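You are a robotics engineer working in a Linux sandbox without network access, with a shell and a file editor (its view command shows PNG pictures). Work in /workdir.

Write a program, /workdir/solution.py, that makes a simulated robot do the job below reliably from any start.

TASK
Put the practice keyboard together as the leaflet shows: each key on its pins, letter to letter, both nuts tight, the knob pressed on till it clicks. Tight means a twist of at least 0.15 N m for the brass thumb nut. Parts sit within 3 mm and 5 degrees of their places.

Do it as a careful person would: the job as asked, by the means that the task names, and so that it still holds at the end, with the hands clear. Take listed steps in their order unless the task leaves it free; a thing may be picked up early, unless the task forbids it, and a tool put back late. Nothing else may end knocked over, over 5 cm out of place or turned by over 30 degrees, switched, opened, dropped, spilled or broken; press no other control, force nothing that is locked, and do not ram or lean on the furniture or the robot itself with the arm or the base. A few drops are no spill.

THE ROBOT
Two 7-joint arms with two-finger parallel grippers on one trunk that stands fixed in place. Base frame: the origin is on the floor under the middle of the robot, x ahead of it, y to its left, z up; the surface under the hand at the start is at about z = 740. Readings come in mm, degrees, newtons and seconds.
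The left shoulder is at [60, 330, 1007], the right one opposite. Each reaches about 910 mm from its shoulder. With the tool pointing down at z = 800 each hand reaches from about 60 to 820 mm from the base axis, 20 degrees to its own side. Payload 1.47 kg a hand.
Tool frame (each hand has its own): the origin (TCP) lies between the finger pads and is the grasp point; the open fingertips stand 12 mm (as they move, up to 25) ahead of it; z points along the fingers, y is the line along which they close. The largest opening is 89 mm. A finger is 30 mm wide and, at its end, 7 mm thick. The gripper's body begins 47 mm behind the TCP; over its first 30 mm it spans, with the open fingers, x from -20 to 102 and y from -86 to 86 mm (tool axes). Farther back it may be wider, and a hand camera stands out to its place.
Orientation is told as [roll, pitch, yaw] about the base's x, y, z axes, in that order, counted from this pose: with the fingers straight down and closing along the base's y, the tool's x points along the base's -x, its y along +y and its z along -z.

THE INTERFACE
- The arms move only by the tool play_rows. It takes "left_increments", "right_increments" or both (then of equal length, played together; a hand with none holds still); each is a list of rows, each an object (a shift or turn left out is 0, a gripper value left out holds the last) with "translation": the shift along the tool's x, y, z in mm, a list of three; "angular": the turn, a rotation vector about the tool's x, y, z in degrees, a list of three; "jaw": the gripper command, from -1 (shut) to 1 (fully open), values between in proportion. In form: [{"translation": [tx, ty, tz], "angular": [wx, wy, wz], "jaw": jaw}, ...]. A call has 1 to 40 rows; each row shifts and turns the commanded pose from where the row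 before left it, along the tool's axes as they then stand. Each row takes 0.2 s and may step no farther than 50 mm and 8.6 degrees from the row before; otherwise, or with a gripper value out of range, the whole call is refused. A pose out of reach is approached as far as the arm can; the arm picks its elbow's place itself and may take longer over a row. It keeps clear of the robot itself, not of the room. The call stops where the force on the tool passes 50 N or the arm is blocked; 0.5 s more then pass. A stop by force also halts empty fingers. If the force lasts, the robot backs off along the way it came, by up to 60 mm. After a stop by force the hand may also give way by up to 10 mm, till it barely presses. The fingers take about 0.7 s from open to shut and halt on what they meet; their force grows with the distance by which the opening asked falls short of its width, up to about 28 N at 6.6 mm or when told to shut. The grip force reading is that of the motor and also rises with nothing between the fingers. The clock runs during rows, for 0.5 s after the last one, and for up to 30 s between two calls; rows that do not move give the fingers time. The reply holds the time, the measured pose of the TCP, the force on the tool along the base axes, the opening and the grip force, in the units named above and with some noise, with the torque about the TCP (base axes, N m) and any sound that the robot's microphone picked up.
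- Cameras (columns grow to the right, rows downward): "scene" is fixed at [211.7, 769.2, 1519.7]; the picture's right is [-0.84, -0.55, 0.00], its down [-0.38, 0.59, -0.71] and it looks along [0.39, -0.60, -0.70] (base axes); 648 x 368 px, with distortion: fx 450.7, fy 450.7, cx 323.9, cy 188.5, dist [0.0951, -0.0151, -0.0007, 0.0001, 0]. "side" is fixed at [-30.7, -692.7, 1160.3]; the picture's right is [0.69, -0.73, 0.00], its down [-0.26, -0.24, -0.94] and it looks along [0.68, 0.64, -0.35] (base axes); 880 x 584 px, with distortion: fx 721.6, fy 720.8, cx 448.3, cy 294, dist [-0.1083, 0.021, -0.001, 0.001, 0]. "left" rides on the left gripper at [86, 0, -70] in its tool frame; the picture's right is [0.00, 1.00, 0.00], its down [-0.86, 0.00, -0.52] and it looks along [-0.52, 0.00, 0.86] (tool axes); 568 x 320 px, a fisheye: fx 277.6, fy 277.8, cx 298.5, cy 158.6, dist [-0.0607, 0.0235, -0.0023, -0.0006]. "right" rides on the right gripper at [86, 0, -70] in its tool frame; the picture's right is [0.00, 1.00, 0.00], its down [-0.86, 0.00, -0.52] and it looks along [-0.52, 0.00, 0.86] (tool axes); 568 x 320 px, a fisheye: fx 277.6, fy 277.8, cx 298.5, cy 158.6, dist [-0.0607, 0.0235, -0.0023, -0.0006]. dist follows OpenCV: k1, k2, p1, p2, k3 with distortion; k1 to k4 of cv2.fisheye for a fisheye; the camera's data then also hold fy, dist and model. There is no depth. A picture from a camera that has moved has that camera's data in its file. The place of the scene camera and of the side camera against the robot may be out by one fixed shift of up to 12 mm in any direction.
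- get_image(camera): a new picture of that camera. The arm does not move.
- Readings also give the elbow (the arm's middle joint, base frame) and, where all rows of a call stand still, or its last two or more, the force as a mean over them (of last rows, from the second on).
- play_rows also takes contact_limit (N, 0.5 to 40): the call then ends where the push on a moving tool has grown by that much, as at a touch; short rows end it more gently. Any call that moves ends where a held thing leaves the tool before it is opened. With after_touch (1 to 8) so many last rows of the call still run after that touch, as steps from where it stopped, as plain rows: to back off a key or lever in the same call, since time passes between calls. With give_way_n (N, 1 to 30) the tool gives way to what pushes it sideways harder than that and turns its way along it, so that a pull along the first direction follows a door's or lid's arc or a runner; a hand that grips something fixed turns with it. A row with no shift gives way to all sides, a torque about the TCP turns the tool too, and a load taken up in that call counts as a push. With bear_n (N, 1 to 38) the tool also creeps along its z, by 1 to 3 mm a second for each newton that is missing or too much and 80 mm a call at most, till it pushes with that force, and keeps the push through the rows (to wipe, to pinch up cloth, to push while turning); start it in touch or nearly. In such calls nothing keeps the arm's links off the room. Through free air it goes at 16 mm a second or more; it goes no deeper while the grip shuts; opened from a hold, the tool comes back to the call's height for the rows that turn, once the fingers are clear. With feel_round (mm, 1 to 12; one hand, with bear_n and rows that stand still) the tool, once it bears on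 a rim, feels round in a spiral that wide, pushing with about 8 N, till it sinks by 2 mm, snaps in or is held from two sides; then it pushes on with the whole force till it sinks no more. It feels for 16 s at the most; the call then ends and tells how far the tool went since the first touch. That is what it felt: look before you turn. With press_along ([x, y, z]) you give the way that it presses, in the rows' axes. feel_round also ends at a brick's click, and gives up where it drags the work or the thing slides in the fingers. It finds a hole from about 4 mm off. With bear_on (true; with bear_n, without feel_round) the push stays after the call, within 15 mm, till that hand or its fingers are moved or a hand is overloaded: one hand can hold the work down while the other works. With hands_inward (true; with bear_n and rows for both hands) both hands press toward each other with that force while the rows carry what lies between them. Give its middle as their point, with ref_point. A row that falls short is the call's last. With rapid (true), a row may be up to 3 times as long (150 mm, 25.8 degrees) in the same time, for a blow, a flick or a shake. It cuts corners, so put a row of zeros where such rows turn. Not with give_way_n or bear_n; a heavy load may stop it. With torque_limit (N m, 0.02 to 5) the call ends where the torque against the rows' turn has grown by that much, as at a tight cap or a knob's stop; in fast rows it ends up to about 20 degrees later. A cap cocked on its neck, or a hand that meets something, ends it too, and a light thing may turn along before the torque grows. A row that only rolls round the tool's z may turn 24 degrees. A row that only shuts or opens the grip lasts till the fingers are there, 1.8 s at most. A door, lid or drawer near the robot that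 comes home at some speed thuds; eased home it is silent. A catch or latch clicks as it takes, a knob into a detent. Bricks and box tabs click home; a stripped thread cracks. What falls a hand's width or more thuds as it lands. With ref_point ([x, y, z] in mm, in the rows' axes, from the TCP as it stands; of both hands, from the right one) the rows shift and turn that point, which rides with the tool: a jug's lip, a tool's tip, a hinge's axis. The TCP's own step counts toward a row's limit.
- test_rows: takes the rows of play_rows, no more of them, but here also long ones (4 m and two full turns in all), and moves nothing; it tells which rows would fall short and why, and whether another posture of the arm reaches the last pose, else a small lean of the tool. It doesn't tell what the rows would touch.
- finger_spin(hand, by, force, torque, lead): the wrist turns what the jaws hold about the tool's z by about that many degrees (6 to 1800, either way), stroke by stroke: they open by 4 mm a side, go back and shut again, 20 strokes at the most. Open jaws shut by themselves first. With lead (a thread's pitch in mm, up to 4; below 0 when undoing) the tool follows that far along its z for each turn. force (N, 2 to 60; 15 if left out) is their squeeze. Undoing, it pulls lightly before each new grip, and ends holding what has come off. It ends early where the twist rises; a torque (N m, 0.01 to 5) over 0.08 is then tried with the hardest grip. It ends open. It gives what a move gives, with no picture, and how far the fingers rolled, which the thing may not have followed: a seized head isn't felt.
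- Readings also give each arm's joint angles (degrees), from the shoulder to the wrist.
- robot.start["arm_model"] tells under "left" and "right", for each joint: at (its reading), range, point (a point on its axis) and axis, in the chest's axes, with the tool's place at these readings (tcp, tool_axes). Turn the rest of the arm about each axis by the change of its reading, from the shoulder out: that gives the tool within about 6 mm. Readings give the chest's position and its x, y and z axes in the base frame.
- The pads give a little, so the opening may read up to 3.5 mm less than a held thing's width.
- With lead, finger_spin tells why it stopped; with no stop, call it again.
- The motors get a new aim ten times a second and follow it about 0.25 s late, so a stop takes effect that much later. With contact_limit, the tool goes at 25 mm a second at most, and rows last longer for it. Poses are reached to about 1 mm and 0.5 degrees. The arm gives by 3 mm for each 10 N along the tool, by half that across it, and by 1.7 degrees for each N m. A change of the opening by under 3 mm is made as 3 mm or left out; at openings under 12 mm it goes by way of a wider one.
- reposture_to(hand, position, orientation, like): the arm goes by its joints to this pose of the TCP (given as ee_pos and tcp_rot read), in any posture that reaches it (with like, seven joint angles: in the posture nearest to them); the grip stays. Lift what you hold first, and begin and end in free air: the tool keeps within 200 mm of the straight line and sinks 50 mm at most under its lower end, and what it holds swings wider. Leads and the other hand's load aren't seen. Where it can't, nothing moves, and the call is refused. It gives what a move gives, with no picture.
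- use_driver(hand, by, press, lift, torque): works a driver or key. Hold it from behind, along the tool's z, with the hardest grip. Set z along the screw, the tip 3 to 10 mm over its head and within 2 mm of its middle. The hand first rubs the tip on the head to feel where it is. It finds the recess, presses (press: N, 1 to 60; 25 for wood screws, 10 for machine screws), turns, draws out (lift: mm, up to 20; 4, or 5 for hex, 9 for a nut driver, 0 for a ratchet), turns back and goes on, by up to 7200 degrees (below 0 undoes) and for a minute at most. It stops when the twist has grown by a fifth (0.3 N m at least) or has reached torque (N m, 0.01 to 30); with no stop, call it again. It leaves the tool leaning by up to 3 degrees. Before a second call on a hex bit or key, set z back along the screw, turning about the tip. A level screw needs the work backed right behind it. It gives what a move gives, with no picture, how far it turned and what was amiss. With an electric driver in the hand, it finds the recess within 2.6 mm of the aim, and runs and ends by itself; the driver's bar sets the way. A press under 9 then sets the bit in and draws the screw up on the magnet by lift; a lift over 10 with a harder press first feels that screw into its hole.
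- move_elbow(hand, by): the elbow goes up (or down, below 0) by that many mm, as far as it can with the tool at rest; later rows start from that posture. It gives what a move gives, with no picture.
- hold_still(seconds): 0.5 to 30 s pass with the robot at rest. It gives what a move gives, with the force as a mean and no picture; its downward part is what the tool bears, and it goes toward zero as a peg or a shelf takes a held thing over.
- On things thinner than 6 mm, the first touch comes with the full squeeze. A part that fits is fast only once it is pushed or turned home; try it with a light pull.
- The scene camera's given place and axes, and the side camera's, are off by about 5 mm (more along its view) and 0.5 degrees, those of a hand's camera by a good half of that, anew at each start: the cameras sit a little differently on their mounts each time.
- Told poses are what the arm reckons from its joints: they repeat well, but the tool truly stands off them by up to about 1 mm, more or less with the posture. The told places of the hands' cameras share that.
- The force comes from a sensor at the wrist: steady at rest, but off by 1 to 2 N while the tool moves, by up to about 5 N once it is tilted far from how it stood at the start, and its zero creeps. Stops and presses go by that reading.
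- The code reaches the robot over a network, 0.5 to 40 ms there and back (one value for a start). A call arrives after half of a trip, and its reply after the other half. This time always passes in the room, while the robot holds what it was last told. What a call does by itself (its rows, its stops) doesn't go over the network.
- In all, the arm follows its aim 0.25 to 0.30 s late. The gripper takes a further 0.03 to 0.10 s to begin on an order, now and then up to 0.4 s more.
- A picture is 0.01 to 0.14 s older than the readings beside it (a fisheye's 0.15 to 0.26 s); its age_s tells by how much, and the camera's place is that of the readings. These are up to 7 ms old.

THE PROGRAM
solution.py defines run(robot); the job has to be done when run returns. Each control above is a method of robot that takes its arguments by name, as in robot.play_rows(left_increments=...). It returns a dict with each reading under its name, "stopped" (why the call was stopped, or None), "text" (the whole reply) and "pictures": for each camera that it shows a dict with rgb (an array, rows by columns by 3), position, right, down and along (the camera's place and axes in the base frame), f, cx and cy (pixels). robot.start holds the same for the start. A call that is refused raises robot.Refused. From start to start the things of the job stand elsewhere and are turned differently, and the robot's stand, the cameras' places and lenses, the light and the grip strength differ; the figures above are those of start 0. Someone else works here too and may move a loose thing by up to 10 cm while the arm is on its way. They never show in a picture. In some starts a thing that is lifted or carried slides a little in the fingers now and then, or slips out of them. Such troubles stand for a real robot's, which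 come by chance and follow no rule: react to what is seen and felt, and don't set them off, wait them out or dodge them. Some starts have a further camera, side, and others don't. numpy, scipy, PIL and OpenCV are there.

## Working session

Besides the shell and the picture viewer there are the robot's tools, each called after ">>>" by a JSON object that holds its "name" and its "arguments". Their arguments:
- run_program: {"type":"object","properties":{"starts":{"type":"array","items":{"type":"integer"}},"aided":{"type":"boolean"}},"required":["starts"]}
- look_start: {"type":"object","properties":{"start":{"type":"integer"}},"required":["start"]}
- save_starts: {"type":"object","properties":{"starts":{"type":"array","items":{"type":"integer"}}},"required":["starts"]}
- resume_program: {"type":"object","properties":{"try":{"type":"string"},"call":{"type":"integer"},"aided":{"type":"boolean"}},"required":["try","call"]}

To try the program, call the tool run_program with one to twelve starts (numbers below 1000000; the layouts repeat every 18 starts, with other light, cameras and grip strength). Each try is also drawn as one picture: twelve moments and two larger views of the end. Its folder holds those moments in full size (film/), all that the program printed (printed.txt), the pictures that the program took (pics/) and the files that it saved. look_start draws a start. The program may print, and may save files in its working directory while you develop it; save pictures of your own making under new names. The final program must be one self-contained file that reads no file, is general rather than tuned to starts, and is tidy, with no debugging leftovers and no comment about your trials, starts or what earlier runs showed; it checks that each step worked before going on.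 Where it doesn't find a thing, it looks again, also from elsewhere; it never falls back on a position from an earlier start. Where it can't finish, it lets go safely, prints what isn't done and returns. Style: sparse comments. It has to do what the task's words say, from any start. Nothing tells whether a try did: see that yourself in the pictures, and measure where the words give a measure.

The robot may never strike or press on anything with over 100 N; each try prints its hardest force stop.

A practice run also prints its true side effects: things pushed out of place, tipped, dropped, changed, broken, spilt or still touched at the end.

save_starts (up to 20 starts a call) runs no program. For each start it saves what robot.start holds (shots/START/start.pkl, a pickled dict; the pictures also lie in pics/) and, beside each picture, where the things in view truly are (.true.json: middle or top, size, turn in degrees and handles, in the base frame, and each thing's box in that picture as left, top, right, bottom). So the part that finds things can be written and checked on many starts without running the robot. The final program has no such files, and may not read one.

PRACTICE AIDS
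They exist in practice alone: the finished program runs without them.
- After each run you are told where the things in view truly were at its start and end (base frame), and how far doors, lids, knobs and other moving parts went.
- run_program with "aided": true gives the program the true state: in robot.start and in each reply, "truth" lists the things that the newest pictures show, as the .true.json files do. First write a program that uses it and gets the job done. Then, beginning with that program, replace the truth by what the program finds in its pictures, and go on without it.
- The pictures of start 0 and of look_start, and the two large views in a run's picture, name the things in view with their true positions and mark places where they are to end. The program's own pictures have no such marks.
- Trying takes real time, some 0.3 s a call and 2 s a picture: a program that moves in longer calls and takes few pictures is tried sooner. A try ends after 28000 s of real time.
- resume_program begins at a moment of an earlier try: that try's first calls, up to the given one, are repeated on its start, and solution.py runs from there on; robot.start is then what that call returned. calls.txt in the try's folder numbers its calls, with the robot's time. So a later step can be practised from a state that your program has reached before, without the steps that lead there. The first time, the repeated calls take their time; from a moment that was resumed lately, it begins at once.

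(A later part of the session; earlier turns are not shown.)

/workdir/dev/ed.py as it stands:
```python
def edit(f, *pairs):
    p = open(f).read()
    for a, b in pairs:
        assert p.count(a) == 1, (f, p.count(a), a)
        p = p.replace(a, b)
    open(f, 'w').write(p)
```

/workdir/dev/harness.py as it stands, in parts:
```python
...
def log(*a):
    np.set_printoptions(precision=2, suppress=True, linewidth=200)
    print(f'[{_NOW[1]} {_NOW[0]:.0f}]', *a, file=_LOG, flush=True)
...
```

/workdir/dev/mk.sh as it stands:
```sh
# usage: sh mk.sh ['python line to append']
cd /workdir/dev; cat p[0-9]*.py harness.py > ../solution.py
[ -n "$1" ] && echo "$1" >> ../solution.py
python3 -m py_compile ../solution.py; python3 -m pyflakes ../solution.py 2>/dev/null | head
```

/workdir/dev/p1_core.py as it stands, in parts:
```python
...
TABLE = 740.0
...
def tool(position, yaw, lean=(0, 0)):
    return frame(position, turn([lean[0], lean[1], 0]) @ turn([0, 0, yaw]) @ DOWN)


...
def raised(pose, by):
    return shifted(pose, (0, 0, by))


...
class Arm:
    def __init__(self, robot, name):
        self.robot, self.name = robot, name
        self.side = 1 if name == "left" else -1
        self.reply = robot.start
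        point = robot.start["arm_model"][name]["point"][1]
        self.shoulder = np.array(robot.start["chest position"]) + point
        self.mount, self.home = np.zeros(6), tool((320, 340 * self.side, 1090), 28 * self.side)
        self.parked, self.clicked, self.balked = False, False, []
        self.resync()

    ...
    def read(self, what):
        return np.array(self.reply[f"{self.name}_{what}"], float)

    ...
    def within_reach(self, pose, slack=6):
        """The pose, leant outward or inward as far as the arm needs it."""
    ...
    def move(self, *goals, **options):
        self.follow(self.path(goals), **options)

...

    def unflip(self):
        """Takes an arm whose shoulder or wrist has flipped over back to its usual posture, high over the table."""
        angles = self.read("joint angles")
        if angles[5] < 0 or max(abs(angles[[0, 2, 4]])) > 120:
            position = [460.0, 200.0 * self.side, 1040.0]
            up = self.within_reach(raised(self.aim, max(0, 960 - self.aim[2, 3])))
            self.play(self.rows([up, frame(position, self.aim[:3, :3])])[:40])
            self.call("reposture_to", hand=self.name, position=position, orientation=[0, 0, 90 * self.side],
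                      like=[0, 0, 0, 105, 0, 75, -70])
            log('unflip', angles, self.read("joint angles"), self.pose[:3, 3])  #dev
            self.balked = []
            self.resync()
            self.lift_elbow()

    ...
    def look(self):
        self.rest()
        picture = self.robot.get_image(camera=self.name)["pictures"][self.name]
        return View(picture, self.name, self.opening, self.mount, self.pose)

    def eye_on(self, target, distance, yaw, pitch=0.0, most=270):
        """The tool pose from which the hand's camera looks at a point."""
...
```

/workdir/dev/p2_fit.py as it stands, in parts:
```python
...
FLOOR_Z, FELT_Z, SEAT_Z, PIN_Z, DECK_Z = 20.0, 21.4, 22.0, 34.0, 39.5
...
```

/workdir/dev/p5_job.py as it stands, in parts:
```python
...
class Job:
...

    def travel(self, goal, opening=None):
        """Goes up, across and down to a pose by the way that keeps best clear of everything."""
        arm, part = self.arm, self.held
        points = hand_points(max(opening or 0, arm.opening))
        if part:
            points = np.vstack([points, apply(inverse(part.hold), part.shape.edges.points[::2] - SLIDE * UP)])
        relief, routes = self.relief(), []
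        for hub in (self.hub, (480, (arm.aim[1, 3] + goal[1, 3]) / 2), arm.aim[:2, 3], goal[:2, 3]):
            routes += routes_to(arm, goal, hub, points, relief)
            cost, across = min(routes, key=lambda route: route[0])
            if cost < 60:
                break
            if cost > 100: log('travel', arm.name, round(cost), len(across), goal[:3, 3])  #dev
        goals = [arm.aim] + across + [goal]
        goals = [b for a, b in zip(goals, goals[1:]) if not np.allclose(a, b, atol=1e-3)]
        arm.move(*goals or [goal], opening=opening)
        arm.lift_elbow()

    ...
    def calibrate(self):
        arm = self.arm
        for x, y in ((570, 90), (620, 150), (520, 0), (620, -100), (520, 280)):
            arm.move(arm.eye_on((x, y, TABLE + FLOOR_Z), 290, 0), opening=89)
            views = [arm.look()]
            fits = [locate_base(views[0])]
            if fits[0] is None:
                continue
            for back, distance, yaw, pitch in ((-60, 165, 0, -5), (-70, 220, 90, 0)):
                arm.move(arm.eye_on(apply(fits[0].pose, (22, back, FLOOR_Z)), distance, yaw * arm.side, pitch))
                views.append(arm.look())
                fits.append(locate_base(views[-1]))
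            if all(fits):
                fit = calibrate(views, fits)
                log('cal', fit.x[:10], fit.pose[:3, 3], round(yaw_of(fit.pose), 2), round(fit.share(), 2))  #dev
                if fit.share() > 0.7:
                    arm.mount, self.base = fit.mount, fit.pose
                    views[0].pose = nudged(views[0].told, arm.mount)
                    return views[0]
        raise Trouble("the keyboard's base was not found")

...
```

```bash
cat > /tmp/j2.py <<'EOF'
import re,glob,sys,numpy as np
R=[]
for run in glob.glob('/workdir/runs/02[17]_start*'):
    for l in open(run+'/mycalls.txt'):
        o=re.findall(r'\{.*?\}',l)[0]; g=re.findall(r'\[[^\]]*\]',re.sub(r'\{.*?\}','',l))
        if len(g)>=6:
            p,r,J=eval(g[0]),eval(g[1]),eval(g[4]); s=1 if 'left' in o else -1
            if abs(J[0])<40 and abs(r[0])<2 and abs(r[1])<2: R.append((np.hypot(p[0]-60,p[1]-330*s),p[2],J[1],J[3],J[5]))
R=np.array(R); print(len(R))
F=lambda r,z:np.stack([r*0+1,r,z,r*r,r*z,z*z],-1)
m=R[:,0]<650
c=np.linalg.lstsq(F(R[m,0],R[m,1]),R[m,2:],rcond=None)[0]
print(np.std(F(R[m,0],R[m,1])@c-R[m,2:],0))
for z in (830,900,940,1000):
    print(z,[(r,(F(np.array(r*1.),np.array(z*1.))@c).round().tolist()) for r in (350,400,450,480,510,540)])
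EOF
python3 /tmp/j2.py; cd /workdir/runs; grep -h "unflip" 0*/log.txt | head -20; grep -h reposture 0*/mycalls.txt | cut -c1-420 | head -5
```

```text
6334
[2.60830496 0.65815093 1.80697949]
830 [(350, [-9.0, 152.0, 37.0]), (400, [1.0, 143.0, 38.0]), (450, [10.0, 132.0, 41.0]), (480, [15.0, 125.0, 43.0]), (510, [21.0, 118.0, 46.0]), (540, [26.0, 110.0, 48.0])]
900 [(350, [-17.0, 148.0, 50.0]), (400, [-7.0, 138.0, 51.0]), (450, [4.0, 128.0, 52.0]), (480, [10.0, 121.0, 54.0]), (510, [16.0, 113.0, 56.0]), (540, [22.0, 106.0, 58.0])]
940 [(350, [-20.0, 144.0, 58.0]), (400, [-9.0, 134.0, 58.0]), (450, [2.0, 124.0, 59.0]), (480, [9.0, 117.0, 60.0]), (510, [15.0, 109.0, 61.0]), (540, [21.0, 102.0, 63.0])]
1000 [(350, [-22.0, 135.0, 69.0]), (400, [-10.0, 126.0, 68.0]), (450, [3.0, 115.0, 68.0]), (480, [10.0, 109.0, 69.0]), (510, [17.0, 101.0, 70.0]), (540, [24.0, 94.0, 71.0])]
[628 1251] unflip [-143.2  -47.7  158.3   63.2   16.7   72.  -163.3] [  8.9 -11.6   8.3 117.    1.7  74.2 -73.3] [ 460.3  199.6 1040.3]
[368 571] unflip [-89.   15.3 125.1 145.6 -17.9  44.9 132.5] [  7.8 -11.5   9.1 117.    2.   74.3 -73.8] [ 460.1  200.2 1040. ]
[689 1400] unflip [-128.7   -9.5  149.7  125.9    6.8   46.1   49.6] [  8.9 -11.5   8.2 117.    1.7  74.4 -73.4] [ 459.9  199.9 1040.7]
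[669 1199] unflip [-145.3  -31.7  150.5   96.3   18.4   56.6  149. ] [  7.8 -11.6   9.2 117.    2.1  74.4 -73.5] [ 459.6  200.3 1040.3]
[285 438] unflip [-127.8  -19.4  152.   113.3   11.6   50.  -161.7] [  7.9 -11.7   9.2 117.2   1.8  74.2 -73.5] [ 459.5  199.8 1040. ]
[612 1236] unflip [-138.7  -30.9  143.5   95.3   20.6   60.6 -146.6] [  8.5 -11.5   8.7 117.    1.7  74.4 -73.5] [ 459.5  199.9 1039.9]
[447 801] unflip [-130.1  -26.1  147.1  105.4   17.2   53.5  131.8] [  8.  -11.6   9.1 117.    1.8  74.4 -73.5] [ 459.5 -200.3 1040. ]
[388 592] unflip [-174.8  -36.9  154.5   86.9   17.1   60.1 -175. ] [  8.  -11.5   9.1 117.    1.8  74.3 -73.7] [ 460.   199.6 1039.7]
628 1251.0 reposture_to {'hand': 'left', 'position': [460.0, 200.0, 1040.0], 'orientation': [0, 0, 90], 'like': [0, 0, 0, 105, 0, 75, -70]} [460.3, 199.6, 1040.3] [-0.2, 0.1, 90.1] [0.5, 0.6, -0.1] [-0.1, 0.06, 0.0] 79.5 0.1 [8.9, -11.6, 8.3, 117.0, 1.7, 74.2, -73.3] [51.0, 324.2, 1304.0] 
368 570.8 reposture_to {'hand': 'left', 'position': [460.0, 200.0, 1040.0], 'orientation': [0, 0, 90], 'like': [0, 0, 0, 105, 0, 75, -70]} [460.1, 200.2, 1040.0] [0.0, 0.1, 89.9] [0.4, -0.1, 0.3] [0.01, 0.05, 0.0] 38.7 0.0 [7.8, -11.5, 9.1, 117.0, 2.0, 74.3, -73.8] [51.1, 323.0, 1303.8] 
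689 1400.1 reposture_to {'hand': 'left', 'position': [460.0, 200.0, 1040.0], 'orientation': [0, 0, 90], 'like': [0, 0, 0, 105, 0, 75, -70]} [459.9, 199.9, 1040.7] [-0.1, 0.0, 90.1] [-0.4, -0.4, 0.3] [0.08, -0.05, -0.01] 54.1 0.1 [8.9, -11.5, 8.2, 117.0, 1.7, 74.4, -73.4] [51.1, 323.9, 1303.9] 
669 1199.3 reposture_to {'hand': 'left', 'position': [460.0, 200.0, 1040.0], 'orientation': [0, 0, 90], 'like': [0, 0, 0, 105, 0, 75, -70]} [459.6, 200.3, 1040.3] [0.0, 0.1, 90.3] [0.4, 0.1, -0.4] [-0.02, 0.04, -0.03] 40.0 0.1 [7.8, -11.6, 9.2, 117.0, 2.1, 74.4, -73.5] [51.1, 322.9, 1303.9] 
285 438.4 reposture_to {'hand': 'left', 'position': [460.0, 200.0, 1040.0], 'orientation': [0, 0, 90], 'like': [0, 0, 0, 105, 0, 75, -70]} [459.5, 199.8, 1040.0] [-0.2, 0.0, 90.0] [-0.4, 0.4, 0.4] [-0.06, -0.04, 0.0] 0.0 21.5 [7.9, -11.7, 9.2, 117.2, 1.8, 74.2, -73.5] [49.9, 322.9, 1304.0] 
```

```bash
cd /workdir/dev; cat > /tmp/e.py <<'EOF'
from ed import edit
edit('p1_core.py',
('''        self.mount, self.home = np.zeros(6), tool((320, 340 * self.side, 1090), 28 * self.side)
        self.parked, self.clicked, self.balked = False, False, []
''','''        self.home = tool((320, 340 * self.side, 1090), 28 * self.side)
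        self.neutral = tool((510, 130 * self.side, 950), 90 * self.side)
        self.mount, self.parked, self.clicked, self.balked = np.zeros(6), False, False, []
'''),
('''    def unflip(self):
        """Takes an arm whose shoulder or wrist has flipped over back to its usual posture, high over the table."""
        angles = self.read("joint angles")
        if angles[5] < 0 or max(abs(angles[[0, 2, 4]])) > 120:
            position = [460.0, 200.0 * self.side, 1040.0]
            up = self.within_reach(raised(self.aim, max(0, 960 - self.aim[2, 3])))
''','''    def flipped(self):
        angles = self.read("joint angles")
        return angles[5] < 0 or max(abs(angles[[0, 2, 4]])) > 120

    def unflip(self):
        """Takes an arm whose shoulder or wrist has flipped over back to its usual posture, high over the table."""
        if self.flipped():
            angles = self.read("joint angles")  #dev
            position = self.neutral[:3, 3].tolist()
            up = self.within_reach(raised(self.aim, max(0, position[2] - self.aim[2, 3])))
'''))
edit('p5_job.py',
('''    def travel(self, goal, opening=None):
        """Goes up, across and down to a pose by the way that keeps best clear of everything."""
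''','''    def travel(self, goal, opening=None):
        """Goes to a pose, and once more if the arm has flipped on the way, as it is then less exact."""
        self.cross(goal, opening)
        if self.arm.flipped():
            self.cross(self.arm.neutral)
            self.arm.unflip()
            self.cross(goal)
            if self.arm.flipped(): log('unflip in vain', goal[:3, 3])  #dev

    def cross(self, goal, opening=None):
        """Goes up, across and down to a pose by the way that keeps best clear of everything."""
'''),
('''            arm.move(arm.eye_on((x, y, TABLE + FLOOR_Z), 290, 0), opening=89)
            views = [arm.look()]
''','''            goal = arm.eye_on((x, y, TABLE + FLOOR_Z), 290, 0)
            arm.move(goal, opening=89)
            if arm.flipped():
                arm.unflip()
                arm.move(goal)
            views = [arm.look()]
'''))
EOF
PYTHONPATH=. python3 /tmp/e.py; sh mk.sh; cat p2_fit.py
```

```text
# ---------------------------------------------------------------- fitting outlines to pictures

class Outline:
    """Points on a thing's edges, each with the way out of the thing and the colour step across the edge."""

    def __init__(self):
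        self.points, self.tangents, self.outward, self.step = (np.zeros((0, 3)) for _ in range(4))
        self.tags = np.zeros(0, str)

    def add(self, points, tangents, outward, step, tag):
        count = len(points)
        for name, value in (("points", points), ("tangents", tangents), ("outward", outward), ("step", step)):
            setattr(self, name, np.vstack([getattr(self, name), np.broadcast_to(value, (count, 3))]))
        self.tags = np.r_[self.tags, np.broadcast_to(tag, count)]
        return self

    def line(self, a, b, step, tag="", spacing=4.0, outward=None):
        """Seen from above, the thing lies to the left of the way from a to b."""
        a, b = np.array(a, float), np.array(b, float)
        length = np.linalg.norm(b - a)
        along = (b - a) / length
        count = max(1, round(length / spacing))
        inset = min(1.0, length / 4)
        places = inset + (np.arange(count) + 0.5) / count * (length - 2 * inset)
        outward = np.cross(along, UP) if outward is None else outward
        return self.add(a + places[:, None] * along, along, outward, step, tag)

    def ring(self, centre, radius, step, tag="", count=16):
        angles = np.arange(count) * 2 * np.pi / count
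        outward = np.stack([np.cos(angles), np.sin(angles), 0 * angles], 1)
        return self.add(np.array(centre) + radius * outward, np.cross(UP, outward), outward, step, tag)

    def loop(self, corners, z, step, tag="", spacing=4.0):
        for a, b in zip(corners, corners[1:] + corners[:1]):
            if math.dist(a, b) > 1:
                self.line((*a, z), (*b, z), step, tag, spacing)
        return self

    def join(self, other, shift=0.0):
        return self.add(other.points + shift, other.tangents, other.outward, other.step, other.tags)

    def moved(self, pose):
        axes = pose[:3, :3].T
        return Outline().add(apply(pose, self.points), self.tangents @ axes, self.outward @ axes, self.step, self.tags)

    def only(self, keep):
        part = Outline()
        for name in vars(self):
            setattr(part, name, getattr(self, name)[keep])
        return part


def find_edges(view, camera, pose, outline, reach, clear):
    """Looks across each projected point, up to reach pixels, for the expected colour step."""
    pixels = view.pixels(apply(pose, outline.points), camera)
    along = view.pixels(apply(pose, outline.points + 0.2 * outline.tangents), camera) - pixels
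    out = view.pixels(apply(pose, outline.points + 0.2 * outline.outward), camera) - pixels
    along /= np.linalg.norm(along, axis=1, keepdims=True) + 1e-9
    normal = along[:, ::-1] * (1, -1)
    normal *= np.where((normal * out).sum(1) < 0, -1, 1)[:, None]
    offsets = np.arange(-reach - 1.25, reach + 1.26, 0.25)
    grid = pixels[:, None] + offsets[None, :, None] * normal[:, None]
    colour = sum(view.sample(grid + side * along[:, None], how=cv2.INTER_CUBIC) for side in (-0.7, 0, 0.7)) / 3
    level = (colour * outline.step[:, None]).sum(2)
    drop = level[:, :-8] - level[:, 8:]
    offsets = offsets[4:-4]
    peaks = (drop[:, 1:-1] >= drop[:, :-2]) & (drop[:, 1:-1] > drop[:, 2:])
    merit = np.where(peaks, drop[:, 1:-1] * (1 - 0.35 * (offsets[1:-1] / reach) ** 2), 0)
    best = merit.argmax(1) + 1
    row = np.arange(len(best))
    before, top, after = drop[row, best - 1], drop[row, best], drop[row, best + 1]
    offset = offsets[best] + 0.125 * np.clip((before - after) / np.minimum(before - 2 * top + after, -1e-6), -1, 1)
    found = pixels + offset[:, None] * normal
    seen = view.sample(pixels, clear, cv2.INTER_NEAREST) > 0
    strong = seen & (merit.max(1) > 7) & (view.sample(found, clear, cv2.INTER_NEAREST) > 0)
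    return found, normal, strong, seen


class Fit:
    """Adjusts numbers so that outlines fall on edges; layout(numbers) gives (camera, pose) for each shot."""

    def __init__(self, shots, layout, spread, reaches, start=None):
        spread = np.array(spread, float)
        masks = [view.clear() for view, _ in shots]
        x = np.zeros(len(spread)) if start is None else np.array(start, float)

        def misses(numbers):
            return np.concatenate([((view.pixels(apply(pose, outline.points), camera) - found) * normal).sum(1)
                                   for (view, outline), (camera, pose), (found, normal, _, _)
                                   in zip(shots, layout(numbers), edges)])

        for reach in reaches:
            edges = [find_edges(view, camera, pose, outline, reach, mask)
                     for (view, outline), (camera, pose), mask in zip(shots, layout(x), masks)]
            strong = np.concatenate([edge[2] for edge in edges])
            miss = misses(x)
            slope = np.stack([(misses(x + 0.01 * unit) - miss) / 0.01 for unit in np.eye(len(x))], 1)
            change = np.zeros(len(x))
            for scale in np.geomspace(reach, max(0.3, reach / 7), 6):
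                weight = strong / (1 + ((miss + slope @ change) / scale) ** 2) ** 2 / max(0.35, reach / 5) ** 2
                stiffness = slope.T @ (weight[:, None] * slope) + np.diag(spread ** -2.0)
                change = -np.linalg.solve(stiffness, slope.T @ (weight * miss) + x / spread ** 2)
            x = x + change
        self.x = x
        self.miss = misses(x)
        self.seen = np.concatenate([edge[3] for edge in edges])
        self.strong, self.good = strong, strong & (np.abs(self.miss) < 0.8)
        self.tags = np.concatenate([outline.tags for _, outline in shots])
        self.doubt = np.sqrt(np.diag(np.linalg.inv(stiffness)))

    def share(self, *tags):
        chosen = self.seen & (np.isin(self.tags, tags) if tags else True)
        return self.good[chosen].sum() / max(chosen.sum(), 1)

    def count(self, *tags):
        return int((self.good & (np.isin(self.tags, tags) if tags else True)).sum())


def fit_pose(views, outline, pose, spread, reaches):
    """The pose of a thing; spread tells how far each of its six numbers may be out."""
    fit = Fit([(view, outline) for view in views], lambda x: [(view.pose, nudged(pose, x)) for view in views],
              spread, reaches)
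    fit.pose = nudged(pose, fit.x)
    return fit


# ---------------------------------------------------------------- the keyboard's base
# Its frame: x from the low keys to the high ones, y toward the back, z up from the table.

PITCH, LOW_C_X = 23.5, -60.0
DOT_Y, WHITE_PIN_Y, BLACK_PIN_Y, REAR_PIN_Y = -83.0, -52.0, -10.0, 64.0
FLOOR_Z, FELT_Z, SEAT_Z, PIN_Z, DECK_Z = 20.0, 21.4, 22.0, 34.0, 39.5
BASE_X, BASE_Y, WELL_X, WELL_Y = (-149.7, 147.3), (-93.0, 89.0), (-72.5, 117.0), (-76.0, 77.0)
NOTES = ("low C", "D", "E", "F", "G", "A", "B", "high C")
DOT_COLOURS = ((205, 40, 35), (235, 135, 40), (225, 205, 50), (50, 165, 70), (50, 175, 220), (150, 105, 215),
               (235, 150, 200), (205, 40, 35))
BRIGHT = np.array([0.3, 0.59, 0.11])
REDDER = np.array([0.7, 0.0, -0.7])


def base_outline(felts):
    outline = Outline()
    for i in range(8):
        outline.ring((LOW_C_X + i * PITCH, DOT_Y, FLOOR_Z), 7.1, (0.65, 0.5, -0.2), "dot")
    for i in range(7):
        y = -66.45 + 6.48 * i
        outline.line((-137, y - 1.5, DECK_Z), (-88, y - 1.5, DECK_Z), -BRIGHT, "slot", 10)
        outline.line((-88, y + 1.5, DECK_Z), (-137, y + 1.5, DECK_Z), -BRIGHT, "slot", 10)
    if felts:
        for y in (WHITE_PIN_Y, BLACK_PIN_Y, REAR_PIN_Y):
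            outline.line((-50, y - 8.15, FELT_Z), (100, y - 8.15, FELT_Z), REDDER, "felt", 8)
        for y in (WHITE_PIN_Y, BLACK_PIN_Y):
            outline.line((100, y + 8.15, FELT_Z), (-50, y + 8.15, FELT_Z), REDDER, "felt", 8)
    return outline


def spot_base(view):
    """A rough pose of the base from its row of coloured dots, or None."""
    area, step = (330, 800, -400, 500), 1.5
    picture, seen = view.from_above(area, TABLE + FLOOR_Z, step)
    red, green, blue = np.moveaxis(np.log(picture + 20), -1, 0)
    rim = np.zeros((17, 17), np.float32)
    cv2.circle(rim, (8, 8), 7, 1)
    around = lambda image: cv2.filter2D(image, -1, rim / rim.sum())
    within = lambda image: cv2.GaussianBlur(image, (0, 0), 2)
    warm = np.log(picture[..., 0] + picture[..., 1] + 30)
    dot = np.clip(within(warm) - around(warm), -0.3, 0.6) * np.clip(around(blue - red) * 3, 0, 1) * seen
    tint = np.clip(within(blue - green), -0.5, 0.5) * np.clip(dot, 0, None)
    best = (2.2, None)
    for yaw in np.arange(-135, -44.9, 1.5):
        along = turn([0, 0, yaw])[:2, 0] * PITCH / step
        total = 0
        for i, sign in enumerate((0, -1, -1, -1, 0, 1, 1, 0)):
            rows, columns = (i - 3.5) * along
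            move = np.float32([[1, 0, -columns], [0, 1, -rows]])
            total = total + cv2.warpAffine((dot + sign * tint).astype(np.float32), move, dot.shape[::-1])
        row, column = np.unravel_index(total.argmax(), total.shape)
        if total[row, column] > best[0]:
            middle = flat(area[0] + row * step, area[2] + column * step, TABLE, yaw)
            best = (total[row, column], middle @ frame((-LOW_C_X - 3.5 * PITCH, -DOT_Y, 0)))
    return best[1]


def locate_base(view, felts=True):
    """The base as one picture shows it, whether or not that camera is calibrated."""
    pose = spot_base(view)
    if pose is None:
        return None
    outline = base_outline(felts)
    pose = fit_pose([view], outline.only(outline.tags != "slot"), pose, (6, 6, 6, 0.3, 0.3, 2), (5, 4, 3, 2)).pose
    fit = fit_pose([view], outline, pose, (3, 3, 3, 0.3, 0.3, 1), (2, 1.5, 1.5))
    return fit if fit.count("dot") > 60 and fit.share() > 0.55 else None


def calibrate(views, fits):
    """A hand camera's offset on its mount and the base's pose, from views of the base at several yaws."""
    first = fits[0].pose
    base = flat(first[0, 3], first[1, 3], TABLE, yaw_of(first))
    place = lambda x: base @ flat(x[6], x[7], x[8], x[9])
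    marks = box((-60, 105), (-83, 64), (20,))
    spread = np.array([4, 4, 5, 0.4, 0.4, 0.4, 20, 20, 0.3, 5])

    def apart(x):
        gaps = [apply(inverse(nudged(view.told, x)) @ place(x), marks) - apply(inverse(view.pose) @ fit.pose, marks)
                for view, fit in zip(views, fits)]
        return np.r_[np.ravel(gaps) / 0.5, x / spread]

    x = np.zeros(10)
    for _ in range(3):
        miss = apart(x)
        slope = np.stack([(apart(x + 0.01 * unit) - miss) / 0.01 for unit in np.eye(10)], 1)
        x = x - np.linalg.lstsq(slope, miss, rcond=None)[0]
    wobble = np.tile([0.1, 0.1, 0.15], len(views))
    layout = lambda x: [(shifted(nudged(view.told, x), x[10 + 3 * i:13 + 3 * i]), place(x))
                        for i, view in enumerate(views)]
    fit = Fit([(view, base_outline(True)) for view in views], layout, np.r_[spread, wobble], (2, 1.5, 1.5),
              np.r_[x, 0 * wobble])
    fit.mount, fit.pose = fit.x[:6], place(fit.x)
    return fit
```

```bash
cd /workdir/dev; cat p3_parts.py
```

```text
# ---------------------------------------------------------------- the loose parts
# A key's frame has the base's y, so that it only moves along x and z to its seat.

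def slab(xs, ys, zs, top_xs=None, top_ys=None):
    ring = lambda x, y, z: np.array([(x[0], y[0], z), (x[1], y[0], z), (x[1], y[1], z), (x[0], y[1], z)], float)
    return ring(xs, ys, zs[0]), ring(top_xs or xs, top_ys or ys, zs[1])


def drum(radii, zs):
    angles = np.arange(24) * np.pi / 12
    return tuple(np.stack([r * np.cos(angles), r * np.sin(angles), 0 * angles + z], 1) for r, z in zip(radii, zs))


class Shape:
    """A part as convex pieces, with the colour step at its rim and the marks on its top."""

    def __init__(self, name, pieces, step=None, marks=None):
        self.name, self.pieces, self.marks, self.step = name, pieces, marks or Outline(), step
        self.upright, self.angle, self.roll = self, 0, np.eye(4)
        self.corners = np.vstack([np.vstack(piece) for piece in pieces])
        self.low, self.high = self.corners.min(0), self.corners.max(0)
        self.middle = (self.low + self.high) / 2
        self.faces = [np.unique(ConvexHull(np.vstack(piece)).equations.round(6), axis=0) for piece in pieces]
        self.edges = Outline()
        for lower, upper in pieces:
            for a, b in [*zip(lower, np.roll(lower, 1, 0)), *zip(upper, np.roll(upper, 1, 0)), *zip(lower, upper)]:
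                spacing = 1.5 if 8 < math.dist(a[:2], b[:2]) < 15 else 3.5
                self.edges.line(a, b, BRIGHT if step is None else step, "rim", spacing, outward=UP)

    def blocks(self, eye, points, before=np.inf):
        """Which sight lines from the eye through the points meet the part."""
        hit = np.zeros(len(points), bool)
        for faces in self.faces:
            closing = (points - eye) @ faces[:, :3].T
            when = -(faces[:, :3] @ eye + faces[:, 3]) / np.where(np.abs(closing) < 1e-9, 1e-9, closing)
            enter = np.where(closing < 0, when, 0).max(1)
            hit |= (enter < np.where(closing >= 0, when, np.inf).min(1)) & (enter < before)
        return hit

    def outline(self, view, pose):
        eye = apply(inverse(pose), view.pose[:3, 3])
        points = self.edges.points
        side = np.cross(self.edges.tangents, points - eye)
        side /= np.linalg.norm(side, axis=1, keepdims=True) + 1e-9
        plus, minus = self.blocks(eye, points + 0.05 * side), self.blocks(eye, points - 0.05 * side)
        shown = (plus != minus) & (self.step is not None)
        rim = self.edges.only(shown)
        rim.outward = np.where(plus[:, None], -side, side)[shown]
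        return rim.join(self.marks.only(~self.blocks(eye, self.marks.points, 0.995)))


KEY_FRONT, KEY_NOTCH, KEY_REAR, KEY_TOP, KEY_DOT_Y = -74.0, -26.0, 76.0, 16.0, -57.5
SLOT_EDGES = LOW_C_X - PITCH / 2 + np.r_[np.arange(5) * 3 * PITCH / 5, (3 + np.arange(8) * 4 / 7) * PITCH, 8 * PITCH]
SLOT_X = (SLOT_EDGES[:-1] + SLOT_EDGES[1:]) / 2
WHITE_SLOTS, BLACK_SLOTS = (0, 2, 4, 5, 7, 9, 11, 12), (1, 3, 6, 8, 10)


def white_key(index):
    slot, centre = WHITE_SLOTS[index], LOW_C_X + index * PITCH
    tail = (SLOT_EDGES[slot] - centre + 0.5, SLOT_EDGES[slot + 1] - centre - 0.5)
    tint = np.array(DOT_COLOURS[index]) - 235.0
    marks = Outline().ring((0, KEY_DOT_Y, KEY_TOP), 8.6, tint / np.abs(tint).sum(), "dot", 24)
    marks.ring((SLOT_X[slot] - centre, REAR_PIN_Y, KEY_TOP), 2.5, -BRIGHT, "hole", 8)
    right = [(11.25, KEY_FRONT), (11.25, KEY_NOTCH), (tail[1], KEY_NOTCH), (tail[1], KEY_REAR)]
    left = [(tail[0], KEY_REAR), (tail[0], KEY_NOTCH), (-11.25, KEY_NOTCH), (-11.25, KEY_FRONT)]
    marks.loop(right + left, KEY_TOP, (0.1, 0.3, 0.6), "rim", 3.0)
    return Shape(NOTES[index], [slab((-11.25, 11.25), (KEY_FRONT, KEY_NOTCH), (0, KEY_TOP)),
                                slab(tail, (KEY_NOTCH - 1, KEY_REAR), (0, KEY_TOP))], marks=marks)


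def panel_marks():
    marks = Outline().loop([(-110, -4), (110, -4), (110, 4), (-110, 4)], 12, (0.6, 0.4, 0), "stripe")
    for x in (-136, 136):
        marks.ring((x, 0, 12), 3.3, (0, -0.4, -0.6), "hole", 10)
    return marks


def black_marks():
    marks = Outline().ring((0, REAR_PIN_Y, KEY_TOP), 2.5, -BRIGHT, "hole", 12)
    return marks.line((-5, -20.5, 27), (5, -20.5, 27), -REDDER, "end", 1.2).line(
        (5.5, 75.6, KEY_TOP), (-5.5, 75.6, KEY_TOP), -REDDER, "end", 1.2)


WHITE_KEYS = [white_key(index) for index in range(8)]
BLACK_KEY = Shape("black key", [slab((-5.75, 5.75), (-24.5, 75.6), (0, KEY_TOP)),
                                slab((-5.75, 5.75), (-24.5, 37.5), (KEY_TOP, 27), (-5, 5), (-20.5, 37.5))],
                  (-0.5, -0.3, -0.3), black_marks())
PANEL = Shape("top panel", [slab((-150, 150), (-25, 25), (0, 12))], -REDDER, panel_marks())
GOLD_RIM, GOLD_TOP = (0.4, 0.3, -1.0), (0.4, 0.6, -0.7)
NUT = Shape("nut", [drum((10.9, 11.85), (2.4, 11.5)), drum((11.85, 10.15), (11.5, 16))], GOLD_RIM,
            Outline().ring((0, 0, 16), 10.15, GOLD_TOP, "top", 24))
KNOB = Shape("knob", [drum((11.1, 11.8), (0.8, 10.6)), drum((11.8, 10.6), (10.6, 18))], GOLD_RIM,
             Outline().ring((0, 0, 18), 10.6, GOLD_TOP, "top", 24))


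def is_round(shape):
    return shape.upright in (NUT, KNOB)


def spins(shape):
    return is_round(shape) and shape.angle != 90


def tumbled(shape, angle):
    """A part as it comes to rest when rolled over by about this angle."""
    marks, axes = shape.marks.only(shape.marks.tags == "dot"), turn([0, angle, 0])
    pieces = [drum((11.9, 10.6), (0.5, 17.3))] if shape is KNOB else shape.pieces + [drum((8.7, 8.7), (0, 2.4))] * (shape is NUT)
    corners = np.vstack([ring for piece in pieces for ring in piece])
    if shape in WHITE_KEYS:
        for x, y in ((0, WHITE_PIN_Y), (shape.pieces[1][0][:, 0].mean(), REAR_PIN_Y)):
            marks.ring((x, y, 0), 2.5, -BRIGHT, "hole", 8)
    if is_round(shape):
        marks.ring((0, 0, 0.4), 3.3, -BRIGHT, "hole", 12)
    else:
        faces = ConvexHull(corners @ axes.T).equations
        face = max(faces[faces[:, 2] < -0.98], key=lambda face: face @ np.r_[axes @ shape.middle, 1])
        axes = turn(np.degrees(np.cross(face[:3], -UP))) @ axes
    roll = frame((-axes[0] @ shape.middle, 0, -(corners @ axes[2]).min()), axes)
    rolled = Shape(shape.name, [tuple(apply(roll, ring) for ring in piece) for piece in pieces],
                   -REDDER if shape.step is None else shape.step, marks.moved(roll))
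    rolled.upright, rolled.angle, rolled.roll = shape, angle, roll
    return rolled


TUMBLED = {shape: [tumbled(shape, angle) for angle in ((90, 180) if is_round(shape) else (90, 180, -90))]
           for shape in (*WHITE_KEYS, BLACK_KEY, NUT, KNOB)}


class Part:
    def __init__(self, shape, pose, merit=1.0):
        self.shape, self.pose, self.merit = shape, pose, merit

    @property
    def centre(self):
        return apply(self.pose, self.shape.middle)

    def hides(self, view, points):
        local = inverse(self.pose)
        return self.shape.blocks(apply(local, view.pose[:3, 3]), apply(local, points), 0.99)

    def distance(self, points):
        """How far points lie beside the part, seen from above."""
        corners = apply(self.pose, self.shape.corners)[:, :2].astype(np.float32)
        middle, size, angle = cv2.minAreaRect(corners)
        local = (np.asarray(points)[..., :2] - middle) @ turn([0, 0, angle])[:2, :2]
        return np.linalg.norm(np.maximum(np.abs(local) - np.array(size) / 2, 0), axis=-1)


def fit_shape(views, shape, pose, spread, reaches):
    """Like fit_pose, but turning about the part's middle and with its rim as each view sees it."""
    middle = frame(shape.middle)
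    place = lambda x: nudged(pose @ middle, x) @ inverse(middle)
    spread = np.r_[spread, [0.5] * 2 * (len(views) - 1)]
    layout = lambda x: [(shifted(view.pose, (*x[4 + 2 * i:6 + 2 * i], 0)) if i else view.pose, place(x))
                        for i, view in enumerate(views)]
    fit = None
    for stage in reaches:
        now = pose if fit is None else place(fit.x)
        fit = Fit([(view, shape.outline(view, now)) for view in views], layout, spread, stage, fit and fit.x)
    fit.pose = place(fit.x)
    return fit


# ---------------------------------------------------------------- finding parts on the table

PALE, DARK, GOLD, BLUE = range(4)
UNSEEN = 9.0


def ramp(values, low, high):
    return np.clip((values - low) / (high - low), 0, 1)


def classify(view):
    """For each pixel, how pale, dark, golden, blue or wooden it is, judged against the table top."""
    if not hasattr(view, "classes"):
        soft = cv2.GaussianBlur(view.rgb, (0, 0), 0.8)
        warmth = np.log((soft[..., 0] + 12) / (soft[..., 2] + 12))
        light = (soft @ BRIGHT).astype(np.float32)
        likely = (view.clear(6) > 0) & (warmth > 0.2) & (warmth < 1.1) & (soft[..., 1] > 0.65 * soft[..., 0]) & (light > 60)
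        usual = np.median(warmth[likely]) if likely.sum() > 2000 else 0.55
        weight = (likely & (np.abs(warmth - usual) < 0.25)).astype(np.float32) + 1e-5
        spread = lambda image: cv2.blur(cv2.blur(image, (31, 31)), (31, 31))
        shine = light / np.maximum(spread(light * weight) / spread(weight), 50)
        grey = ramp(warmth, 0.7 * usual, 0.35 * usual)
        blue = ramp(warmth, -0.35, -0.6) * ramp(soft[..., 2] - soft[..., 0], 12, 22)
        dark = np.maximum(ramp(shine, 0.55, 0.4), grey * ramp(shine, 0.75, 0.6)) * (1 - blue)
        gold = ramp(warmth, usual + 0.35, usual + 0.7) * (1 - dark) * (soft[..., 1] > 0.55 * soft[..., 0])
        pale = grey * ramp(shine, 0.65, 0.85) * (1 - blue)
        wood = np.clip(1 - pale - dark - gold - blue, 0, 1) * (soft[..., 1] > 0.6 * soft[..., 0])
        view.classes = np.dstack([pale, dark, gold, blue]).astype(np.float32), wood.astype(np.float32)
        view.cold = ramp(warmth, 0.8 * usual, 0.4 * usual).astype(np.float32)
        view.warm = ramp(warmth, usual + 0.15, usual + 0.45) * (soft[..., 1] > 0.55 * soft[..., 0])
    return view.classes


def sharpness(view, points):
    """How well a view shows the table at these points."""
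    ray = view.pose[:3, 3] - points
    distance = np.linalg.norm(ray, axis=-1)
    return (view.focal[0] / distance) ** 2 * np.maximum(ray[..., 2] / distance, 0) ** 3


class Chart:
    """What several views together show on the table, seen from above."""
    corner, step, size = np.array([160.0, -620.0]), 2.0, (440, 730)

    def __init__(self, views, level=0.0):
        x, y = np.mgrid[:self.size[0], :self.size[1]] * self.step + self.corner[:, None, None]
        self.points = points = np.stack([x, y, np.full(x.shape, TABLE + level + 14)], -1)
        total, self.cover, self.bare = 0, 0, False
        for view in views:
            pixels, ground, clear = view.pixels(points), view.pixels(points - 14 * UP), view.clear(4)
            sharp = sharpness(view, points).astype(np.float32)
            weight = sharp * view.sample(pixels, clear, cv2.INTER_NEAREST)
            kinds, wood = classify(view)
            total = total + weight[..., None] * view.sample(pixels, kinds)
            self.cover = self.cover + weight
            self.bare = self.bare | (view.sample(ground, wood * clear) > 0.6) & (sharp > 0.01)
        self.classes = total / (self.cover[..., None] + 1e-3)

    def clear_off(self, parts):
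        for part in parts:
            covered = part.distance(self.points) < 3
            self.classes[covered], self.bare = 0, self.bare | covered

    @classmethod
    def cells(cls, points):
        return (np.asarray(points)[..., :2] - cls.corner) / cls.step

    @classmethod
    def index(cls, points):
        cells = np.round(cls.cells(points)).astype(np.int32)
        return tuple(np.clip(cells[..., i], 0, cls.size[i] - 1) for i in (0, 1))

    def bars(self, kind, length, width, rim, least):
        """Places where a bar of this kind stands out from what lies round it: (score, x, y, direction)."""
        image = np.ascontiguousarray(self.classes[..., kind])
        half = int((length / 2 + rim) / self.step) + 2
        row, column = np.mgrid[-half:half + 1, -half:half + 1] * self.step
        best, heading = np.full(image.shape, -1.0, np.float32), np.zeros(image.shape)
        for angle in np.arange(0, 180, 450 / length) if length > width else [0]:
            c, s = math.cos(math.radians(angle)), math.sin(math.radians(angle))
            along, across = np.abs(row * c + column * s), np.abs(column * c - row * s)
            inside = ramp(along - length / 2, 1, -1) * ramp(across - width / 2, 1, -1)
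            beside = (along < length / 2) * (np.abs(across - width / 2 - rim) < 3)
            beyond = (across < width / 2) * (np.abs(along - length / 2 - rim / 2) < 3)
            kernel = inside / inside.sum() - 0.7 * beside / beside.sum() - 0.3 * beyond / beyond.sum()
            score = cv2.filter2D(image, -1, kernel.astype(np.float32), borderType=cv2.BORDER_CONSTANT)
            heading[score > best] = angle
            best = np.maximum(best, score)
        on_table = cv2.blur(self.bare.astype(np.float32), (half + 15,) * 2) > 0.25
        rows, columns = np.nonzero(on_table & (best > least) & (best >= cv2.dilate(best, np.ones((11, 11), np.uint8))))
        return sorted(((best[r, c], *(self.corner + self.step * np.array([r, c])), heading[r, c]) for r, c in zip(rows, columns)), reverse=True)


def best_views(views, pose, shape, count=3, least=0.02):
    """The views that show most of a part most sharply."""
    points = apply(pose, shape.edges.points[::5])
    merits = []
    for view in views:
        shown = view.sample(view.pixels(points), view.clear(), cv2.INTER_NEAREST).mean()
        merits.append(shown ** 2 * sharpness(view, points).mean() * (shown > 0.4))
    return [views[i] for i in np.argsort(merits)[::-1][:count] if merits[i] > max(least, 0.12 * max(merits))]


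def circle(centre, radius, count=16):
    return Outline().ring(centre, radius, BRIGHT, count=count).points


def carry(poses, points):
    """The points as each of a stack of poses carries them."""
    return np.einsum("nij,pj->npi", poses[:, :3, :3], points) + poses[:, None, :3, 3]


def hue_of(colours):
    level = np.log(np.asarray(colours, float) + 25)
    return level - level.mean(-1, keepdims=True)


def dot_gaps(views, poses):
    """For a white key at each pose: how far the colour where its dot would be lies from each note's."""
    spots = np.vstack([circle((0, KEY_DOT_Y, KEY_TOP), 6.3, 12), circle((0, -39, KEY_TOP), 6, 6)])
    hues, gaps = hue_of(DOT_COLOURS), np.full((len(poses), 8), np.nan)
    for view in views:
        pixels = view.pixels(carry(poses, spots))
        shown = (view.sample(pixels, view.clear(), cv2.INTER_NEAREST) > 0).mean(1) > 0.9
        shown &= sharpness(view, carry(poses, spots[:1])[:, 0]) > 0.06
        seen = hue_of(view.sample(pixels))
        white = seen[:, 12:].mean(1, keepdims=True)
        seen = seen[:, :12] - white
        strength = np.clip(seen.mean(1) @ hues.T / (hues ** 2).sum(1), 0.4, 1.4)
        apart = np.linalg.norm(seen[:, :, None] - strength[:, None, :, None] * hues, axis=-1).mean(1)
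        gap = apart / (strength * np.linalg.norm(hues, axis=1)) + 2 * np.maximum(np.linalg.norm(white, axis=-1) - 0.15, 0)
        gaps = np.fmin(gaps, np.where(shown[:, None], gap, np.nan))
    return np.nan_to_num(gaps, nan=UNSEEN)


def hole_contrast(view, pose):
    """How much darker or warmer than its top a black key is where its hole should be."""
    line = box((-0.7, 0.7), REAR_PIN_Y + np.array([-1.5, 0, 1.5, -8, -6.5, 6.5, 8]), (KEY_TOP,))
    colours = np.log(view.sample(view.pixels(apply(pose, line))).reshape(2, 7, 3).mean(0) + 8)
    gaps = np.array([colours[around].mean(0) - colours[:3] for around in ([3, 4], [5, 6])])
    return np.maximum((gaps @ BRIGHT).min(0), (gaps @ -REDDER).min(0)).max()


def cold_top(view, pose):
    """How much colder in colour the top of a black key is than what shows beside and beyond it."""
    classify(view)
    cold = lambda points: view.sample(view.pixels(apply(pose, points)), view.cold).mean()
    top = np.vstack([box((-3.5, 0, 3.5), np.linspace(-17, 35, 8), (27,)), box((-4, 4), (52, 58, 70), (KEY_TOP,))])
    ends = lambda out: np.vstack([box((-3, 0, 3), (-20.5 - out,), (27,)), box((-3, 0, 3), (75.6 + out,), (KEY_TOP,))])
    return (cold(top) - min(cold(top + (side, 0, 0)) for side in (-12, 12)) + cold(ends(-1.8)) - cold(ends(1.8))) / 2


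def face_doubt(view, pose, shape):
    """How far the end of a nut or knob that a view shows belies its pose: the lower one has a hole, the upper none."""
    pose, shape = pose @ shape.roll, shape.upright
    eye = apply(inverse(pose), view.pose[:3, 3]) - shape.middle
    facing = eye[2] / np.linalg.norm(eye)
    end = (0, 0, shape.high[2] if facing > 0 else 0.4)
    middle, rim = (np.log(view.sample(view.pixels(apply(pose, circle(end, radius)))) @ BRIGHT + 8) for radius in (1.5, 6))
    hole = ramp(np.percentile(rim, 35) - middle.mean(), 0.08, 0.25)
    return ramp(abs(facing), 0.15, 0.3) * (hole if facing > 0 else 1 - hole)


ROUGH, TILTED, ROUGH_REACH = (5, 6, 0.3, 0.01, 0.01, 3), (5, 6, 3, 3, 1, 3), ((5, 4), (3, 2, 1.5))


def merit_of(part):
    return part.merit


def count_of(shape, parts):
    return sum(part.shape.upright is shape for part in parts)


def lying(shape, x, y, yaw):
    return flat(x, y, TABLE, yaw) @ frame(-shape.middle * (1, 1, 0))


def rated(views, shape, pose, reaches=ROUGH_REACH, known=False, spread=ROUGH):
    """The part as fitted to the views that show it best, with a merit; a known one need not show its dot or hole."""
    near = best_views(views, pose, shape)
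    if not near:
        return Part(shape, pose, 0.0)
    fit = fit_shape(near, shape, pose, spread, reaches)
    merit = np.mean((fit.strong / (1 + (fit.miss / 0.9) ** 4))[fit.seen]) if fit.seen.any() else 0.0
    if shape in WHITE_KEYS:
        gap = dot_gaps(views, fit.pose[None])[0, WHITE_KEYS.index(shape)]
        merit -= 0.1 if known and gap == UNSEEN else 0.6 * np.clip(gap - 0.3, 0, 1)
    if shape is BLACK_KEY:
        merit += np.mean([0.25 * ramp(hole_contrast(view, fit.pose), 0.1, 0.5) + 0.25 * ramp(cold_top(view, fit.pose), 0.1, 0.9)
                          for view in near]) - 0.25
    if is_round(shape) and not (known and shape.angle):
        merit -= 0.4 * np.mean([face_doubt(view, fit.pose, shape) for view in near])
    return Part(shape, fit.pose, merit)


def refound(view, shape, pose, turnable=True):
    """The part in a close view, wherever near this pose it lies."""
    if is_round(shape):
        rounds = [[(x, y, 0) for x, y in ((0, 0), (5, 0), (-5, 0), (0, 5), (0, -5))]]
    else:
        rounds = [[(0, along, 0) for along in (0, 6, -6, 13, -13)], list(itertools.product((-6, 0, 6), (-7, 7), (-7, 0, 7)))]
    middle, best = frame(shape.middle), Part(shape, pose, 0.0)
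    for starts in rounds:
        if best.merit < 0.75:
            starts = [flat(*((along, side) if shape is PANEL else (side, along)), 0, yaw) for side, along, yaw in starts]
            best = max([best] + [rated([view], shape, pose @ middle @ start @ inverse(middle), ((8, 5), (3, 2, 1.5)), True)
                                 for start in starts], key=merit_of)
    if shape is BLACK_KEY and turnable and best.merit < 0.7:
        other = refound(view, shape, lying(shape, *best.centre[:2], yaw_of(best.pose) + 180), False)
        return other if other.merit > best.merit + 0.15 else best
    return best


def polished(views, part):
    """The best match near a first one that may have caught on a shadow."""
    for _ in range(2):
        if part.merit < 0.8:
            x, y = part.centre[:2]
            poses = [lying(part.shape, x, y, yaw_of(part.pose) + yaw) @ frame((side, along, 0))
                     for yaw in (-5, 5, 175, 185) for side in (-3, 3) for along in (-4, 4)]
            part = max([part] + [rated(views, part.shape, pose) for pose in poses], key=merit_of)
    return part


def propped(views, part):
    """A better match for a key, if there is one, with either end or both resting on other parts."""
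    if part.merit > 0.75 or len(best_views(views, part.pose, part.shape)) < 2:
        return part
    middle, slope = frame(part.shape.middle), math.degrees(KEY_TOP / np.ptp(part.shape.corners[:, 1]))
    poses = [part.pose @ middle @ frame((0, 0, lift), turn([tilt, 0, yaw])) @ inverse(middle)
             for lift, tilt in ((8, slope), (8, -slope), (16, 0)) for yaw in (0, 180)]
    best = max((rated(views, part.shape, pose, spread=TILTED) for pose in poses), key=merit_of)
    best.merit -= 0.08
    return max(part, best, key=merit_of) if apply(best.pose, part.shape.corners)[:, 2].min() > TABLE - 3 else part


def best_way(views, ways, x, y, yaw):
    """The best match here among the ways in which a part may lie."""
    found = []
    for way in ways:
        if is_round(way):
            x, y = rated(views, way, lying(way, x, y, yaw)).centre[:2]
            found += [rated(views, way, lying(way, x, y, yaw + more)) for more in range(0, 360, 360 if spins(way) else 15)]
        else:
            part = polished(views, rated(views, way, lying(way, x, y, yaw)))
            found.append(part if way is PANEL else propped(views, part))
    log('ways', *[f'{w.name[:2]}{w.angle}:{max(p.merit for p in found if p.shape is w):.2f}' for w in ways])  #dev
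    return max(found, key=merit_of)


def white_key_at(views, x, y, heading):
    found = []
    for yaw in (heading - 90, heading + 90):
        pose = lying(WHITE_KEYS[1], x, y, yaw)
        tries = np.array([pose @ frame((dx, dy, 0)) for dx in range(-8, 9, 2) for dy in range(-20, 21, 2)])
        gaps = dot_gaps(views, tries)
        for index in np.argsort(gaps.min(0))[:3]:
            if gaps[:, index].min() < 0.6:
                found.append(rated(views, WHITE_KEYS[index], tries[gaps[:, index].argmin()]))
    return found


def guess_parts(views, chart, wanted):
    guesses = []
    if wanted & set(WHITE_KEYS):
        for _, x, y, heading in chart.bars(PALE, 150, 13, 15, 0.35)[:24]:
            guesses += white_key_at(views, x, y, heading)
    if BLACK_KEY in wanted:
        for score, x, y, heading in chart.bars(DARK, 98, 10, 16, 0.3)[:12]:
            best = max((rated(views, BLACK_KEY, lying(BLACK_KEY, x, y, heading + way) @ frame((0, along, 0)))
                        for way in (-90, 90) for along in (-6, 6)), key=merit_of)
            guesses.append(polished(views, best) if score > 0.6 else best)
    if wanted & {NUT, KNOB}:
        for _, x, y, _ in chart.bars(GOLD, 18, 18, 14, 0.25)[:8]:
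            guesses += [rated(views, shape, lying(shape, x, y, 0)) for shape in (NUT, KNOB)]
            guesses[-1].merit += 0.05  # From afar the knob passes for a nut more readily than a nut for the knob.
    if PANEL in wanted:
        for _, x, y, heading in chart.bars(BLUE, 296, 46, 8, 0.35)[:3]:
            guesses.append(rated(views, PANEL, lying(PANEL, x, y, heading)))
    return [part for part in guesses if in_the_open(chart, part)]


def ways_of(shape):
    return [shape, *TUMBLED.get(shape, ())]


def guess_tumbled(views, chart, shape):
    bar = (GOLD, 18, 18, 14) if is_round(shape) else (DARK, 98, 18, 16) if shape is BLACK_KEY else (PALE, 150, 15, 15)
    guesses = [best_way(views, ways_of(shape), x, y, heading + 90) for _, x, y, heading in chart.bars(*bar, 0.25)[:5]]
    return [part for part in guesses if in_the_open(chart, part)]


def in_the_open(chart, part):
    low, high = part.shape.low - 16, part.shape.high + 16
    around = Outline().loop([low[:2], (high[0], low[1]), high[:2], (low[0], high[1])], 0, BRIGHT).points
    return chart.bare[chart.index(apply(part.pose, around))].mean() > (0.3 if part.merit > 0.75 else 0.55)


def still_there(views, part):
    """Brings a known part's pose up to date, if the views show its place well."""
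    if not best_views(views, part.pose, part.shape, least=0.25):
        return True
    seen = rated(views, part.shape, part.pose, known=True)
    if seen.merit > 0.6:
        part.pose = seen.pose
    return seen.merit > 0.35


def choose_parts(guesses, stock, taken):
    """The best of the guesses, so many of each shape, no two in one place and none where it is taken."""
    parts = []
    for part in sorted(guesses, key=merit_of, reverse=True):
        shape = part.shape
        inside = apply(part.pose, shape.middle + np.linspace(-0.4, 0.4, 9)[:, None] * (shape.high - shape.low) * (0, 1, 0))
        if (part.merit > (0.4 if is_round(shape) else 0.5) and count_of(shape.upright, parts) < stock.get(shape.upright, 0)
                and all((other.distance(inside) > 0).mean() > 0.6 for other in parts + taken)):
            parts.append(part)
    return parts
```

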